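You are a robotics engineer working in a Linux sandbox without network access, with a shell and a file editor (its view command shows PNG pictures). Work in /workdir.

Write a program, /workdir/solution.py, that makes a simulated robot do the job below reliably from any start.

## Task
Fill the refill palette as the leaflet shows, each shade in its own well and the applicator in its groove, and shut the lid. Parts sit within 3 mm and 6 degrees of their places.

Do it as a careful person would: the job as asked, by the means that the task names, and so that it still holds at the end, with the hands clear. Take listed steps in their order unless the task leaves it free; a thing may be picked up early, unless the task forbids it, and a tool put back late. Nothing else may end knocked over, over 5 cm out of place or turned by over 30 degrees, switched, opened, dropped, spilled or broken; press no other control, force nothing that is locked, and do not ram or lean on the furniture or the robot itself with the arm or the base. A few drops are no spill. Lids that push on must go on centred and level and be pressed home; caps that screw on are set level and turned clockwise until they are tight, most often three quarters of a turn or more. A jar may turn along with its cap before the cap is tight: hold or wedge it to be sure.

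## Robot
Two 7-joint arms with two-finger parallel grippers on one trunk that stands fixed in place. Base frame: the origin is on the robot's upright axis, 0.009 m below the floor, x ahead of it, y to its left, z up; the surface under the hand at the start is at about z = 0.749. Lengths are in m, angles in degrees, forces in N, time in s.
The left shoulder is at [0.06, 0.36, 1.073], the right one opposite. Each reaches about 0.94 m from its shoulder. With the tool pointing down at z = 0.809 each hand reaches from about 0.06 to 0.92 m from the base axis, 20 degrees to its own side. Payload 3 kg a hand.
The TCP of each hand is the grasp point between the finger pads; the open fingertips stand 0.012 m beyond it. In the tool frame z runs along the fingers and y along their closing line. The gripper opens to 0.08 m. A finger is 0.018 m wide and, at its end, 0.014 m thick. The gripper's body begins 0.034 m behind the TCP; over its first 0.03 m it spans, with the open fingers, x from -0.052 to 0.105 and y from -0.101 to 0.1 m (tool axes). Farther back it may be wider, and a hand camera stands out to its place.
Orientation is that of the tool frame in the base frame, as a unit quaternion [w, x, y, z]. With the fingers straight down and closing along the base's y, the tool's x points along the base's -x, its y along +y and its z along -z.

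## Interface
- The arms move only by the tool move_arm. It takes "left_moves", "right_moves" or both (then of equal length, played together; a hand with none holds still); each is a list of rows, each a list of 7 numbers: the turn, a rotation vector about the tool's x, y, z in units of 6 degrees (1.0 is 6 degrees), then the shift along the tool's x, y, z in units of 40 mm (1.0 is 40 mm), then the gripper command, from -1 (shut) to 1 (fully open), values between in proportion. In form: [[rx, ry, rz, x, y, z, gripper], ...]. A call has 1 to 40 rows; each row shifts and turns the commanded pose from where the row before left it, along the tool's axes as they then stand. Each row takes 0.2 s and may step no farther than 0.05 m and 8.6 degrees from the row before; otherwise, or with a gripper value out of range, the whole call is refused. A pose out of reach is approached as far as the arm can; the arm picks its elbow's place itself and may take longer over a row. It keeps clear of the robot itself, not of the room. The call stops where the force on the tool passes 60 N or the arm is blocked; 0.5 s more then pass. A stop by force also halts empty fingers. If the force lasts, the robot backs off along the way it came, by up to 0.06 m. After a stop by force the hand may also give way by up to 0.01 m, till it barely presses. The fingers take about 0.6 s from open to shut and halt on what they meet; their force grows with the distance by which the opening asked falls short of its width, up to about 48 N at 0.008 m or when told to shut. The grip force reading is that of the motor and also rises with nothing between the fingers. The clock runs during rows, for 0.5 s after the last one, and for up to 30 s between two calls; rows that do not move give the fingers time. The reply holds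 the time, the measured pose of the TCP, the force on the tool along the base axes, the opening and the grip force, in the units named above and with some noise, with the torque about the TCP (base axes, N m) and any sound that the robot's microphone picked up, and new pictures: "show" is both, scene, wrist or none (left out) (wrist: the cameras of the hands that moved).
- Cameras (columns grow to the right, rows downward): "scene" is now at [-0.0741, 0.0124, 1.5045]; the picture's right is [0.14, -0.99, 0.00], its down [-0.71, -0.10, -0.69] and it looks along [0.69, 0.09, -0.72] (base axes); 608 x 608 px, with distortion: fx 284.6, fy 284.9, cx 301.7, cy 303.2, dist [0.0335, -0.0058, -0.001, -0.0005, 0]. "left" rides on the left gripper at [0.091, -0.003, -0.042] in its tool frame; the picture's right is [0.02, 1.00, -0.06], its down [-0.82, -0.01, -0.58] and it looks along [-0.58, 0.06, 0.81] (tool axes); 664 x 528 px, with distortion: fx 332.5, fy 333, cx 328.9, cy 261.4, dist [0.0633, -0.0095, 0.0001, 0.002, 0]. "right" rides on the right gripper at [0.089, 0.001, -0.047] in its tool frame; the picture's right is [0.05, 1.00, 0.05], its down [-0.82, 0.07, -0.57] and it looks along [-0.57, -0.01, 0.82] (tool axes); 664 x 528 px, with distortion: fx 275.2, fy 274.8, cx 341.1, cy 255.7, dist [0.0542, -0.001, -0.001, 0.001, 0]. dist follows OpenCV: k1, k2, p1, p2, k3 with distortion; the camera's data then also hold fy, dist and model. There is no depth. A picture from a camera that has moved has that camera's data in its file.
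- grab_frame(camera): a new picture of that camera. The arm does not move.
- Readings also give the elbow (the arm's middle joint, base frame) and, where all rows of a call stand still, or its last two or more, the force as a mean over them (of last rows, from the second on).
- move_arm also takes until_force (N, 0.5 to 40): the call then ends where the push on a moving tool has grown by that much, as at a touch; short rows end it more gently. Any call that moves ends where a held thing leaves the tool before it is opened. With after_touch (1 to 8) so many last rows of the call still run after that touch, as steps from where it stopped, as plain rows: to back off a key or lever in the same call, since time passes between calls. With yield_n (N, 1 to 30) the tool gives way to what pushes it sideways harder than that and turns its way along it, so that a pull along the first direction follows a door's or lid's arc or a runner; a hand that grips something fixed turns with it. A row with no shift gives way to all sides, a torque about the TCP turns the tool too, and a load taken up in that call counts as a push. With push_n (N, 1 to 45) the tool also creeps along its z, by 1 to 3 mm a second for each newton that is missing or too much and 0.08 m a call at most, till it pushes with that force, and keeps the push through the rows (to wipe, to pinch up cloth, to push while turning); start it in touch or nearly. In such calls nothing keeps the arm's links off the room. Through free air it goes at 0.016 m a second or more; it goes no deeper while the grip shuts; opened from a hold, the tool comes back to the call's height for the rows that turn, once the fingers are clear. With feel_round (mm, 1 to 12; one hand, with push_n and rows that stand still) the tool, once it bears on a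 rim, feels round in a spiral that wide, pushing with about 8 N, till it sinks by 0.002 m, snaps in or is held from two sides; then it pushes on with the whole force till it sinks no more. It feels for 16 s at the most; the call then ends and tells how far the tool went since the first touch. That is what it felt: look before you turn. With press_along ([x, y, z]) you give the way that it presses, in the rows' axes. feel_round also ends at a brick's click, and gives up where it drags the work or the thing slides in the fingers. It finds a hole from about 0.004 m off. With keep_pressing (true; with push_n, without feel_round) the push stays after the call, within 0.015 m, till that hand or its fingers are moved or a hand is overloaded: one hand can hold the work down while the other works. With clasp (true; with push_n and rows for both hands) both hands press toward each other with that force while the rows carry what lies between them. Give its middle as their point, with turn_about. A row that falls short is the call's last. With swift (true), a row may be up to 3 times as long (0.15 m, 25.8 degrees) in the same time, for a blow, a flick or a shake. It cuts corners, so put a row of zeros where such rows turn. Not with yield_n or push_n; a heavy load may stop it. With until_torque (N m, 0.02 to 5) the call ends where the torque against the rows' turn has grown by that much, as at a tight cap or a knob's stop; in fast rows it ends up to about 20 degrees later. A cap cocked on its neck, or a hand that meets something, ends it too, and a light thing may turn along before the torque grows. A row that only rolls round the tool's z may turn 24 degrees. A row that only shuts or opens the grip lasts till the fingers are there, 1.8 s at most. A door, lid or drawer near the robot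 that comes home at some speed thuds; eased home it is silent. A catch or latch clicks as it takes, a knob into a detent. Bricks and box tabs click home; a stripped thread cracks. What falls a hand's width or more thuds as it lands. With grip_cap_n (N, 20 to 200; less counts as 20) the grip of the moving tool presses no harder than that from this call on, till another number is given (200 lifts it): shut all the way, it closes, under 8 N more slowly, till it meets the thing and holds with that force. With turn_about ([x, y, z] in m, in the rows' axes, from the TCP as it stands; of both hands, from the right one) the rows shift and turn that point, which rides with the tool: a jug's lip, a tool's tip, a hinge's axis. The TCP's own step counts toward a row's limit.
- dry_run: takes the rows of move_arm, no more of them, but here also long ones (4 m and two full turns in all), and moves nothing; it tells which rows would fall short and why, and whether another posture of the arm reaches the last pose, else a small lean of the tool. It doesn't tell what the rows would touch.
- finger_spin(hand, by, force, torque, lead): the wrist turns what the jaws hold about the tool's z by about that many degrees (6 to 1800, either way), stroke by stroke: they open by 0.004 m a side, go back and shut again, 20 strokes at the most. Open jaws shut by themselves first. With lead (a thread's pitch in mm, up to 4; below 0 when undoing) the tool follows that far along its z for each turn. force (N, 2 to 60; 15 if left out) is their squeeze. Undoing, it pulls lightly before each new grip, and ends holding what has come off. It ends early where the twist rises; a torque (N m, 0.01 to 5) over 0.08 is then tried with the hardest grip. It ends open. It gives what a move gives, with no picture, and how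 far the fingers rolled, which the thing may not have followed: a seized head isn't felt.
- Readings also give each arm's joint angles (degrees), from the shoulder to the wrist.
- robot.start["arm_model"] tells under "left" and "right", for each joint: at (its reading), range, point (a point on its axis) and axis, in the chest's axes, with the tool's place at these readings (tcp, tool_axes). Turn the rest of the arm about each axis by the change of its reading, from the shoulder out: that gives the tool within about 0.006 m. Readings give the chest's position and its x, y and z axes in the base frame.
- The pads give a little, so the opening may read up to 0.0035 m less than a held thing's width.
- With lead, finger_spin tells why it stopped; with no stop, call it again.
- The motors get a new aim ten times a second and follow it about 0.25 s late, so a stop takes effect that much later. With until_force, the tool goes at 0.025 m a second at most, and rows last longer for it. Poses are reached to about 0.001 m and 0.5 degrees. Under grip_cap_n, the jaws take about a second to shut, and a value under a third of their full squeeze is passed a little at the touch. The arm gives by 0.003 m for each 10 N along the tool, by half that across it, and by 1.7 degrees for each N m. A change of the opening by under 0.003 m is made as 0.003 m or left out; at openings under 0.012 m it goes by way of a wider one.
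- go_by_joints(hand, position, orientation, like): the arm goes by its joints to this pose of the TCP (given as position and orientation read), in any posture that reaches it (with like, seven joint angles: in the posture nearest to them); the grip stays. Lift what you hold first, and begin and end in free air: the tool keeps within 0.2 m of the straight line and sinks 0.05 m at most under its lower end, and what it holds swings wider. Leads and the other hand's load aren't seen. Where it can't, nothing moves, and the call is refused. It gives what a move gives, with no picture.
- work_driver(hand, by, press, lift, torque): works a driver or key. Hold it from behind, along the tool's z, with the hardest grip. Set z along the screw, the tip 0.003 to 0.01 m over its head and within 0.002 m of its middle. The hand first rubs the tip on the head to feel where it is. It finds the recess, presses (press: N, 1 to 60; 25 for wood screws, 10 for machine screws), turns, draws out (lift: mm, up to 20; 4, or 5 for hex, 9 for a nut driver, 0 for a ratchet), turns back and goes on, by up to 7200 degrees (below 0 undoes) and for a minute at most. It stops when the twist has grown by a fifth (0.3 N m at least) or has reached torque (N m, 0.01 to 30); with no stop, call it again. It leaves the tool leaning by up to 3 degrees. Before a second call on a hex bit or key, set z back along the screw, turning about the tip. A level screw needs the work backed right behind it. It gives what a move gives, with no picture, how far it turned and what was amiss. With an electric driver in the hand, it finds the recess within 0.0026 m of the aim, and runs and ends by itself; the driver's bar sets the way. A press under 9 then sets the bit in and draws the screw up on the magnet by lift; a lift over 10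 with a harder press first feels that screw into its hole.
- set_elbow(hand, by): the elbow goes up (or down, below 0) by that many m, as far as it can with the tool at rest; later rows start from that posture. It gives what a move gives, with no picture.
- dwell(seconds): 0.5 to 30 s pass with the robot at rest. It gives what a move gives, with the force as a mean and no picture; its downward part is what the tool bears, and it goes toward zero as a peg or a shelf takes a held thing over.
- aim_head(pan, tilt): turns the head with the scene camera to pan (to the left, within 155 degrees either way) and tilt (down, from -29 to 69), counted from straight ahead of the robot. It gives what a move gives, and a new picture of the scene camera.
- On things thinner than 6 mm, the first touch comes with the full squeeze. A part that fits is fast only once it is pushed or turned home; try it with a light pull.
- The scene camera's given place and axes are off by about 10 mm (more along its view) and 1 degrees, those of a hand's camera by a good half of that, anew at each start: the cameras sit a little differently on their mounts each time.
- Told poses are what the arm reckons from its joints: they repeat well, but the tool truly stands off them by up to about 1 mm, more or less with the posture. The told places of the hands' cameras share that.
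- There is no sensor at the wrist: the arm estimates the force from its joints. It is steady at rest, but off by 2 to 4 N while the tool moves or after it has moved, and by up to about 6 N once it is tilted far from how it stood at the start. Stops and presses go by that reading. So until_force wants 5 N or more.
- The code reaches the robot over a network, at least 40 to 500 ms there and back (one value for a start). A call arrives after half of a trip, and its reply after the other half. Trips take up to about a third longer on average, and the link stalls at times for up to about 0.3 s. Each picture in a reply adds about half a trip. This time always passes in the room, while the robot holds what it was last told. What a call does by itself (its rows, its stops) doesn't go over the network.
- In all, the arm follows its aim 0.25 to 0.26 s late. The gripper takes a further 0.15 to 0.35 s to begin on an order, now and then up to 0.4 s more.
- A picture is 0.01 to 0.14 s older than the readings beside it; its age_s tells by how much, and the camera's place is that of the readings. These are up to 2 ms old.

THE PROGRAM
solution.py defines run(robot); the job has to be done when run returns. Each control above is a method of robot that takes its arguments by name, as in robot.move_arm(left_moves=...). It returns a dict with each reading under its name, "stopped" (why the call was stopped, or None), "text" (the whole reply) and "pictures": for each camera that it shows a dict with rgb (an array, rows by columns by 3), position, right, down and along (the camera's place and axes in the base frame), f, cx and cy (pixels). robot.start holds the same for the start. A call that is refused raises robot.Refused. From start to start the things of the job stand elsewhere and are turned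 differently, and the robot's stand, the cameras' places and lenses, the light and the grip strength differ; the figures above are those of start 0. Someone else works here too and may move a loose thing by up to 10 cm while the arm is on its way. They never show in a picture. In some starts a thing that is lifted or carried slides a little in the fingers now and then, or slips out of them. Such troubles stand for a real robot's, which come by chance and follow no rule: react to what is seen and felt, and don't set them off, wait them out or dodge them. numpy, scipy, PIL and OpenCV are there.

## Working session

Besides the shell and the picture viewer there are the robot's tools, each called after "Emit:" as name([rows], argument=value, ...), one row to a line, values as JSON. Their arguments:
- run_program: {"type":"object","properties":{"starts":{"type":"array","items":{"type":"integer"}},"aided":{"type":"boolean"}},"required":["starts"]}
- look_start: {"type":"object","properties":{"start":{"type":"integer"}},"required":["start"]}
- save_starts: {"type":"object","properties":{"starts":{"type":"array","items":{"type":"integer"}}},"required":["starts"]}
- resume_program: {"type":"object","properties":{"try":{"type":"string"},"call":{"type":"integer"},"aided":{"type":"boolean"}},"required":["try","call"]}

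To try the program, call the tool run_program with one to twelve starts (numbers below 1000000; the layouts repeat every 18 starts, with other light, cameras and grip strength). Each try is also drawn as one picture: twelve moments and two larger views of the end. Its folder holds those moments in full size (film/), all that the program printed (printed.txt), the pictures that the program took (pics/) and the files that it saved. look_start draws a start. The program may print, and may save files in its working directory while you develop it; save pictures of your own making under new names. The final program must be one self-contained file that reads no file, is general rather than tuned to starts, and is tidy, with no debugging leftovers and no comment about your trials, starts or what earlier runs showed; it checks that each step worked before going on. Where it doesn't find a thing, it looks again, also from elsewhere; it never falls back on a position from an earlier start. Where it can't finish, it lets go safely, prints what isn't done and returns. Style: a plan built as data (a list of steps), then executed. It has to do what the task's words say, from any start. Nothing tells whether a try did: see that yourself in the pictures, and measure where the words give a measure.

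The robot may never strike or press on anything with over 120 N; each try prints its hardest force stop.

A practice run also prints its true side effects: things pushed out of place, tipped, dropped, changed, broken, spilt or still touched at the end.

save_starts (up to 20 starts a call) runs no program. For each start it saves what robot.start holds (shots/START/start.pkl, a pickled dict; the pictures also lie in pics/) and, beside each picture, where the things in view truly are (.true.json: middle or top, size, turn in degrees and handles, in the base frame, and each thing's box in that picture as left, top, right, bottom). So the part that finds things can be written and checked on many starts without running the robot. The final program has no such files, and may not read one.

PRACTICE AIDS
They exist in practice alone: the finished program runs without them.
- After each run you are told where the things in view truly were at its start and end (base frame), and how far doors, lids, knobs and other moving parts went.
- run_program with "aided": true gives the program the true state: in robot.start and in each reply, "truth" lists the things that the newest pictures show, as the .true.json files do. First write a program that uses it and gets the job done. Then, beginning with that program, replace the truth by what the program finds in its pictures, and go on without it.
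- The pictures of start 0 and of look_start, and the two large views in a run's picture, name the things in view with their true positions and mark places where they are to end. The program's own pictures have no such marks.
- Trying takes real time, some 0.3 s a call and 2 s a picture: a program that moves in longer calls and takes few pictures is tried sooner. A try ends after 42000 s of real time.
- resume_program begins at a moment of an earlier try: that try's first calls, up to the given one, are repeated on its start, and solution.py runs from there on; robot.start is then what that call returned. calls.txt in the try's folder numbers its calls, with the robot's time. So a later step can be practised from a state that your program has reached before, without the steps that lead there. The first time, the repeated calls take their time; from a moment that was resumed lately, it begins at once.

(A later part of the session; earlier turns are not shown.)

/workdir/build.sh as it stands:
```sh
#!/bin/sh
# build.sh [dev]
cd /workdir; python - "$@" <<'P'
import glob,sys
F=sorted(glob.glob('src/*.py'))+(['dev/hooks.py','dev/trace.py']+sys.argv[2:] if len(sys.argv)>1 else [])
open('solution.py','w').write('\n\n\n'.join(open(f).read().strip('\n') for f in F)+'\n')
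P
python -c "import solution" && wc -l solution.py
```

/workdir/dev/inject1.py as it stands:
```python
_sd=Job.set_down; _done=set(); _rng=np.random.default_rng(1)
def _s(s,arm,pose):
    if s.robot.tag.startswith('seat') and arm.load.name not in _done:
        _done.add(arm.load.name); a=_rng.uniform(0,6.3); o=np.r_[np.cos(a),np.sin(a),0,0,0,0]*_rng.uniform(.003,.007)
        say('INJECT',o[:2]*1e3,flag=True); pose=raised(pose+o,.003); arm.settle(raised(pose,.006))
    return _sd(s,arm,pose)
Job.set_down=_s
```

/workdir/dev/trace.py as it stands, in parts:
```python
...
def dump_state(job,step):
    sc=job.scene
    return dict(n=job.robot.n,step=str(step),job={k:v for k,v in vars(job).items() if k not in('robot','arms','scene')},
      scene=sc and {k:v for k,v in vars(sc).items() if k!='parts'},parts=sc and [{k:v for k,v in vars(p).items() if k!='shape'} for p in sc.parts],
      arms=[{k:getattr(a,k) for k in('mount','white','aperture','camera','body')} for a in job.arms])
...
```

Emit:
run_program(starts=[7,9], aided=true)

```text
start 7: the program crashed; ended at 21 s after 9 calls; force stops 0; side effects: none; picture: runs/017_start7/film.png
truly, at the start (base frame, m): refill palette middle [0.621, 0.04, 0.745], turned -75.0 degrees; eyeshadow refill middle [0.777, -0.243, 0.745], turned 166.0 degrees; eyeshadow refill middle [0.637, 0.205, 0.751], turned 27.0 degrees; eyeshadow refill middle [0.592, -0.158, 0.751], turned -52.0 degrees; eyeshadow refill middle [0.532, -0.177, 0.745], turned 74.0 degrees; eyeshadow refill middle [0.519, 0.213, 0.751], turned -92.0 degrees; eyeshadow refill middle [0.782, 0.294, 0.745], turned 92.0 degrees; eyeshadow refill middle [0.655, -0.089, 0.751], turned 139.0 degrees; eyeshadow refill middle [0.519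, 0.273, 0.751], turned -104.0 degrees; highlighter refill middle [0.727, -0.131, 0.751], turned -163.0 degrees; blush refill middle [0.547, 0.198, 0.751], turned 166.0 degrees; bronzer refill middle [0.685, 0.3, 0.751], turned 89.0 degrees; applicator middle [0.758, -0.161, 0.75], turned -30.0 degrees; shade board middle [0.621, 0.237, 0.742], turned -91.0 degrees; refill palette lid middle [0.744, 0.072, 0.788], turned to 140.0 degrees (shut 0.0, open 140.0); shade board middle [0.694, -0.142, 0.742], turned -77.0 degrees
truly, at the end (base frame, m): refill palette middle [0.621, 0.04, 0.745], turned -75.0 degrees; eyeshadow refill middle [0.777, -0.243, 0.745], turned 166.0 degrees; eyeshadow refill middle [0.637, 0.205, 0.751], turned 27.0 degrees; eyeshadow refill middle [0.592, -0.158, 0.751], turned -52.0 degrees; eyeshadow refill middle [0.532, -0.177, 0.745], turned 74.0 degrees; eyeshadow refill middle [0.519, 0.213, 0.751], turned -92.0 degrees; eyeshadow refill middle [0.782, 0.294, 0.745], turned 92.0 degrees; eyeshadow refill middle [0.655, -0.089, 0.751], turned 139.0 degrees; eyeshadow refill middle [0.519, 0.273, 0.751], turned -104.0 degrees; highlighter refill middle [0.727, -0.131, 0.751], turned -163.0 degrees; blush refill middle [0.547, 0.198, 0.751], turned 166.0 degrees; bronzer refill middle [0.685, 0.3, 0.751], turned 89.0 degrees; applicator middle [0.758, -0.161, 0.75], turned -30.0 degrees
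truly, parts that move: refill palette lid turns from 0 (shut) to 140 (open) degrees: 140 at the start, 140 to 140 on the way, 140 at the end
Traceback (most recent call last):
  File "solution.py", line 1761, in run
    robot=_S['R']=Rec(robot); _run(robot); robot.grab_frame(camera='scene')
                              ~~~~^^^^^^^
  File "solution.py", line 1645, in run
    if not attempt(job, step):
           ~~~~~~~^^^^^^^^^^^
  File "solution.py", line 1745, in attempt
    _pk.dump(dump_state(job,step),_S['f']); _S['f'].flush()
    ~~~~~~~~^^^^^^^^^^^^^^^^^^^^^^^^^^^^^^
_pickle.PicklingError: Can't pickle <class '<run_path>.View'>: import of module '<run_path>' failed

start 9: the program crashed; ended at 24 s after 9 calls; force stops 0; side effects: none; picture: runs/017_start9/film.png
truly, at the start (base frame, m): refill palette middle [0.585, 0.049, 0.751], turned -72.0 degrees; eyeshadow refill middle [0.634, -0.123, 0.757], turned -168.0 degrees; eyeshadow refill middle [0.722, -0.128, 0.757], turned 44.0 degrees; eyeshadow refill middle [0.785, -0.194, 0.757], turned 154.0 degrees; eyeshadow refill middle [0.566, -0.164, 0.757], turned -66.0 degrees; eyeshadow refill middle [0.619, 0.207, 0.757], turned 117.0 degrees; eyeshadow refill middle [0.507, 0.284, 0.757], turned 100.0 degrees; eyeshadow refill middle [0.515, 0.203, 0.757], turned -66.0 degrees; eyeshadow refill middle [0.726, 0.262, 0.757], turned 79.0 degrees; bronzer refill middle [0.575, 0.276, 0.757], turned -97.0 degrees; blush refill middle [0.726, 0.296, 0.757], turned -161.0 degrees; highlighter refill middle [0.767, -0.05, 0.751], turned 74.0 degrees; applicator middle [0.749, -0.182, 0.756], turned -154.0 degrees; shade board middle [0.686, -0.154, 0.748], turned -84.0 degrees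; shade board middle [0.614, 0.251, 0.748], turned -97.0 degrees; refill palette lid middle [0.703, 0.087, 0.793], turned to 140.0 degrees (shut 0.0, open 140.0)
truly, at the end (base frame, m): refill palette middle [0.585, 0.049, 0.751], turned -72.0 degrees; eyeshadow refill middle [0.634, -0.123, 0.757], turned -168.0 degrees; eyeshadow refill middle [0.722, -0.128, 0.757], turned 44.0 degrees; eyeshadow refill middle [0.785, -0.194, 0.757], turned 154.0 degrees; eyeshadow refill middle [0.566, -0.164, 0.757], turned -66.0 degrees; eyeshadow refill middle [0.619, 0.207, 0.757], turned 117.0 degrees; eyeshadow refill middle [0.507, 0.284, 0.757], turned 100.0 degrees; eyeshadow refill middle [0.515, 0.203, 0.757], turned -66.0 degrees; eyeshadow refill middle [0.726, 0.262, 0.757], turned 79.0 degrees; bronzer refill middle [0.575, 0.276, 0.757], turned -97.0 degrees; blush refill middle [0.726, 0.296, 0.757], turned -161.0 degrees; highlighter refill middle [0.767, -0.05, 0.751], turned 74.0 degrees; applicator middle [0.749, -0.182, 0.756], turned -154.0 degrees
truly, parts that move: refill palette lid turns from 0 (shut) to 140 (open) degrees: 140 at the start, 140 to 140 on the way, 140 at the end
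Traceback (most recent call last):
  File "solution.py", line 1761, in run
    robot=_S['R']=Rec(robot); _run(robot); robot.grab_frame(camera='scene')
                              ~~~~^^^^^^^
  File "solution.py", line 1645, in run
    if not attempt(job, step):
           ~~~~~~~^^^^^^^^^^^
  File "solution.py", line 1745, in attempt
    _pk.dump(dump_state(job,step),_S['f']); _S['f'].flush()
    ~~~~~~~~^^^^^^^^^^^^^^^^^^^^^^^^^^^^^^
_pickle.PicklingError: Can't pickle <class '<run_path>.View'>: import of module '<run_path>' failed
```

```bash
cd /workdir && N=50 python dev/sum.py 017 | grep -v -E "INJECT|FAILED"
```

```text
== 017_start7 10 calls 12 parts, bad 12 NO CLICK
== 017_start9 10 calls 12 parts, bad 12 NO CLICK
```

```bash
cd /workdir && sed -i "s/if k not in('robot','arms','scene')}/if isinstance(v,(bool,int))}/" dev/trace.py && rm -rf runs/017* && ./build.sh dev dev/inject1.py
```

```text
1770 solution.py
```

Emit:
run_program(starts=[7,9], aided=true)

```text
start 7: the program ran to its end; ended at 1013 s after 605 calls; force stops 0; side effects: none; picture: runs/018_start7/film.png
truly, at the start (base frame, m): refill palette middle [0.621, 0.04, 0.745], turned -75.0 degrees; eyeshadow refill middle [0.777, -0.243, 0.745], turned 166.0 degrees; eyeshadow refill middle [0.637, 0.205, 0.751], turned 27.0 degrees; eyeshadow refill middle [0.592, -0.158, 0.751], turned -52.0 degrees; eyeshadow refill middle [0.532, -0.177, 0.745], turned 74.0 degrees; eyeshadow refill middle [0.519, 0.213, 0.751], turned -92.0 degrees; eyeshadow refill middle [0.782, 0.294, 0.745], turned 92.0 degrees; eyeshadow refill middle [0.655, -0.089, 0.751], turned 139.0 degrees; eyeshadow refill middle [0.519, 0.273, 0.751], turned -104.0 degrees; highlighter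 refill middle [0.727, -0.131, 0.751], turned -163.0 degrees; blush refill middle [0.547, 0.198, 0.751], turned 166.0 degrees; bronzer refill middle [0.685, 0.3, 0.751], turned 89.0 degrees; applicator middle [0.758, -0.161, 0.75], turned -30.0 degrees; shade board middle [0.621, 0.237, 0.742], turned -91.0 degrees; refill palette lid middle [0.744, 0.072, 0.788], turned to 140.0 degrees (shut 0.0, open 140.0); shade board middle [0.694, -0.142, 0.742], turned -77.0 degrees
truly, at the end (base frame, m): refill palette middle [0.623, 0.042, 0.745], turned -77.0 degrees; eyeshadow refill middle [0.647, 0.119, 0.751], turned 153.0 degrees; eyeshadow refill middle [0.656, 0.079, 0.751], turned 17.0 degrees; eyeshadow refill middle [0.665, 0.04, 0.751], turned -32.0 degrees; eyeshadow refill middle [0.674, 0.0, 0.751], turned 63.0 degrees; eyeshadow refill middle [0.608, 0.11, 0.751], turned -96.0 degrees; eyeshadow refill middle [0.616, 0.07, 0.751], turned 89.0 degrees; eyeshadow refill middle [0.625, 0.031, 0.751], turned 133.0 degrees; eyeshadow refill middle [0.635, -0.008, 0.751], turned -124.0 degrees; highlighter refill middle [0.569, 0.094, 0.751], turned 103.0 degrees; blush refill middle [0.581, 0.041, 0.751], turned 103.0 degrees; bronzer refill middle [0.593, -0.012, 0.751], turned 103.0 degrees; applicator middle [0.637, -0.039, 0.752], turned 145.0 degrees
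truly, parts that move: refill palette lid turns from 0 (shut) to 140 (open) degrees: 140 at the start, 140 to 140 on the way, 140 at the end
seat eyeshadow 8: eyeshadow 8 does not lie flat in its seat
seat eyeshadow 8: eyeshadow 8 does not lie flat in its seat
seat eyeshadow 2: stopped in row 4 (left hand): the held thing left the tool
seat eyeshadow 4: eyeshadow 4 does not lie flat in its seat
seat oblong refill 3: oblong refill 3 does not lie flat in its seat
seat oblong refill 1: oblong refill 1 does not lie flat in its seat
seat applicator: applicator does not lie flat in its seat
seat applicator: there is no room to take it
seat applicator: there is no room to take it
seat applicator: there is no room to take it
seat applicator: there is no room to take it
seat applicator: there is no room to take it
seat applicator: there is no room to take it
seat applicator: there is no room to take it
Not done: the lid is not shut; not seated: applicator.

start 9: the program ran to its end; ended at 1236 s after 580 calls; force stops 0; side effects: none; picture: runs/018_start9/film.png
truly, at the start (base frame, m): refill palette middle [0.585, 0.049, 0.751], turned -72.0 degrees; eyeshadow refill middle [0.634, -0.123, 0.757], turned -168.0 degrees; eyeshadow refill middle [0.722, -0.128, 0.757], turned 44.0 degrees; eyeshadow refill middle [0.785, -0.194, 0.757], turned 154.0 degrees; eyeshadow refill middle [0.566, -0.164, 0.757], turned -66.0 degrees; eyeshadow refill middle [0.619, 0.207, 0.757], turned 117.0 degrees; eyeshadow refill middle [0.507, 0.284, 0.757], turned 100.0 degrees; eyeshadow refill middle [0.515, 0.203, 0.757], turned -66.0 degrees; eyeshadow refill middle [0.726, 0.262, 0.757], turned 79.0 degrees; bronzer refill middle [0.575, 0.276, 0.757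], turned -97.0 degrees; blush refill middle [0.726, 0.296, 0.757], turned -161.0 degrees; highlighter refill middle [0.767, -0.05, 0.751], turned 74.0 degrees; applicator middle [0.749, -0.182, 0.756], turned -154.0 degrees; shade board middle [0.686, -0.154, 0.748], turned -84.0 degrees; shade board middle [0.614, 0.251, 0.748], turned -97.0 degrees; refill palette lid middle [0.703, 0.087, 0.793], turned to 140.0 degrees (shut 0.0, open 140.0)
truly, at the end (base frame, m): refill palette middle [0.585, 0.05, 0.751], turned -72.0 degrees; eyeshadow refill middle [0.601, 0.127, 0.756], turned -165.0 degrees; eyeshadow refill middle [0.614, 0.09, 0.756], turned -11.0 degrees; eyeshadow refill middle [0.627, 0.052, 0.756], turned 179.0 degrees; eyeshadow refill middle [0.639, 0.014, 0.756], turned -77.0 degrees; eyeshadow refill middle [0.563, 0.115, 0.756], turned 118.0 degrees; eyeshadow refill middle [0.576, 0.077, 0.756], turned 104.0 degrees; eyeshadow refill middle [0.589, 0.039, 0.756], turned -64.0 degrees; eyeshadow refill middle [0.601, 0.002, 0.756], turned 87.0 degrees; bronzer refill middle [0.528, 0.096, 0.756], turned -72.0 degrees; blush refill middle [0.545, 0.046, 0.756], turned 109.0 degrees; highlighter refill middle [0.562, -0.005, 0.756], turned 109.0 degrees; applicator middle [0.603, -0.027, 0.758], turned 109.0 degrees
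truly, parts that move: refill palette lid turns from 0 (shut) to 140 (open) degrees: 140 at the start, 140 to 140 on the way, 140 at the end
seat eyeshadow 4: eyeshadow 4 does not lie flat in its seat
seat oblong refill 2: stopped in row 5 (left hand): the held thing left the tool
seat oblong refill 2: oblong refill 2 does not lie flat in its seat
seat oblong refill 1: oblong refill 1 does not lie flat in its seat
seat oblong refill 3: oblong refill 3 does not lie flat in its seat
seat applicator: applicator does not lie flat in its seat
seat applicator: there is no room to take it
seat applicator: there is no room to take it
seat applicator: there is no room to take it
seat applicator: there is no room to take it
seat applicator: there is no room to take it
seat applicator: there is no room to take it
seat applicator: there is no room to take it
Not done: the lid is not shut; not seated: applicator.
```

```bash
cd /workdir && N=80 python dev/sum.py 01[78] | grep -v -E "INJECT|FAILED"
```

```text
== 018_start7 606 calls 12 parts, bad [('appli0', [-5.0, -1.0, 2.0], 93)] NO CLICK
   129 inseat False 0.88 [-1.8 0.4 3.9 10. 12.4 0. ] true [-0.7 2.2 3.4 -0. 18. ]
   157 inseat False 0.90 [ 1.1 -0.2 3.3 3.5 -17. 0. ] true [ 1.1 -1.6 3.4 -0. 18. ]
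   324 part 3 went [ 0.  6. -5.] tilt 0 in seat eyeshadow 3
   348 track True 0.77 [ 4.3 -0.5 -0.4 -1.3]
   363 inseat False 1.00 [-2.3 0.1 4.9 4.5 17.2 0. ] true [-1.1 2.8 3.4 -0. 18. ]
   379 track True 0.86 [ 3.5 -2.2 -0.4 -0.7]
   381 touch seat eyeshadow 4 [-0.3 0.3 6. ]
   453 inseat False 1.00 [-0.7 2.6 4.2 12.2 0.5 2.5] true [ 2. 1.5 3.4 1.9 15. ]
   546 inseat False 0.99 [ 3.6 0.6 2.9 -0.4 -10.2 0.4] true [ 1.1 -3.5 3.4 -0.1 10. ]
   596 part 12 went [ 2. -2. -3.] tilt 93 in seat applicator
   602 inseat False 0.89 [-4.8 -0.1 2. 0. 4.5 -0.1] true [-5. -1.7 2.1 41.8 93. ]
   602 measure [637.3 -38.6 11.1 0. 0. 13.2] 0.80 [ 0.3 0.4 -1.9 -41.8 -93. ]
== 018_start9 581 calls 12 parts, bad [('appli0', [-7.0, 1.0, 3.0], 7)] NO CLICK
   110 shift eyeshadow 8 2.56 1.00 0.19
   280 inseat False 0.56 [ 0.7 1.5 -3.5 3. -22. 0. ] true [-1.9 1.5 6.9 -0. 90. ]
   280 measure [637.8 17.4 11.1 11.7 -4. 0. ] 0.64 [ 0.8 3.4 -7.1 0. -77.6]
   290 measure [637.3 11.8 9.3 -8.8 -9.9 0. ] 0.59 [ 0.3 -2.2 -9. 0. -76.7]
   312 inseat True 0.64 [-0. -1.6 -0.7 -3.7 11.9 0. ] true [-0.2 -0.5 6.9 -0. 90. ]
   330 part 4 went [-1. -3. -7.] tilt 0 in seat eyeshadow 3
   397 inseat False 0.89 [-0.2 2.5 3. 17.4 0.9 1.1] true [ 2.7 1.7 2.9 1.1 16. ]
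   459 inseat False 0.44 [ 0.4 2.6 -0.8 14.3 -3.4 0.1] true [ 0.9 3.7 5.9 0. -0. ]
   518 inseat False 0.99 [ 2.3 -0.4 3.5 0.3 -10.1 -0.8] true [-0.1 -2.7 2.9 -0.8 10. ]
   577 inseat False 0.84 [-7.3 0.1 2.5 0. 5.6 -0.3] true [-7.3 -1.9 2.6 0.5 7. ]
   577 measure [603.5 -27.4 11. 0. 0. 18.6] 0.81 [ 0.5 -0.4 -2.2 -0.4 -7. ]
```

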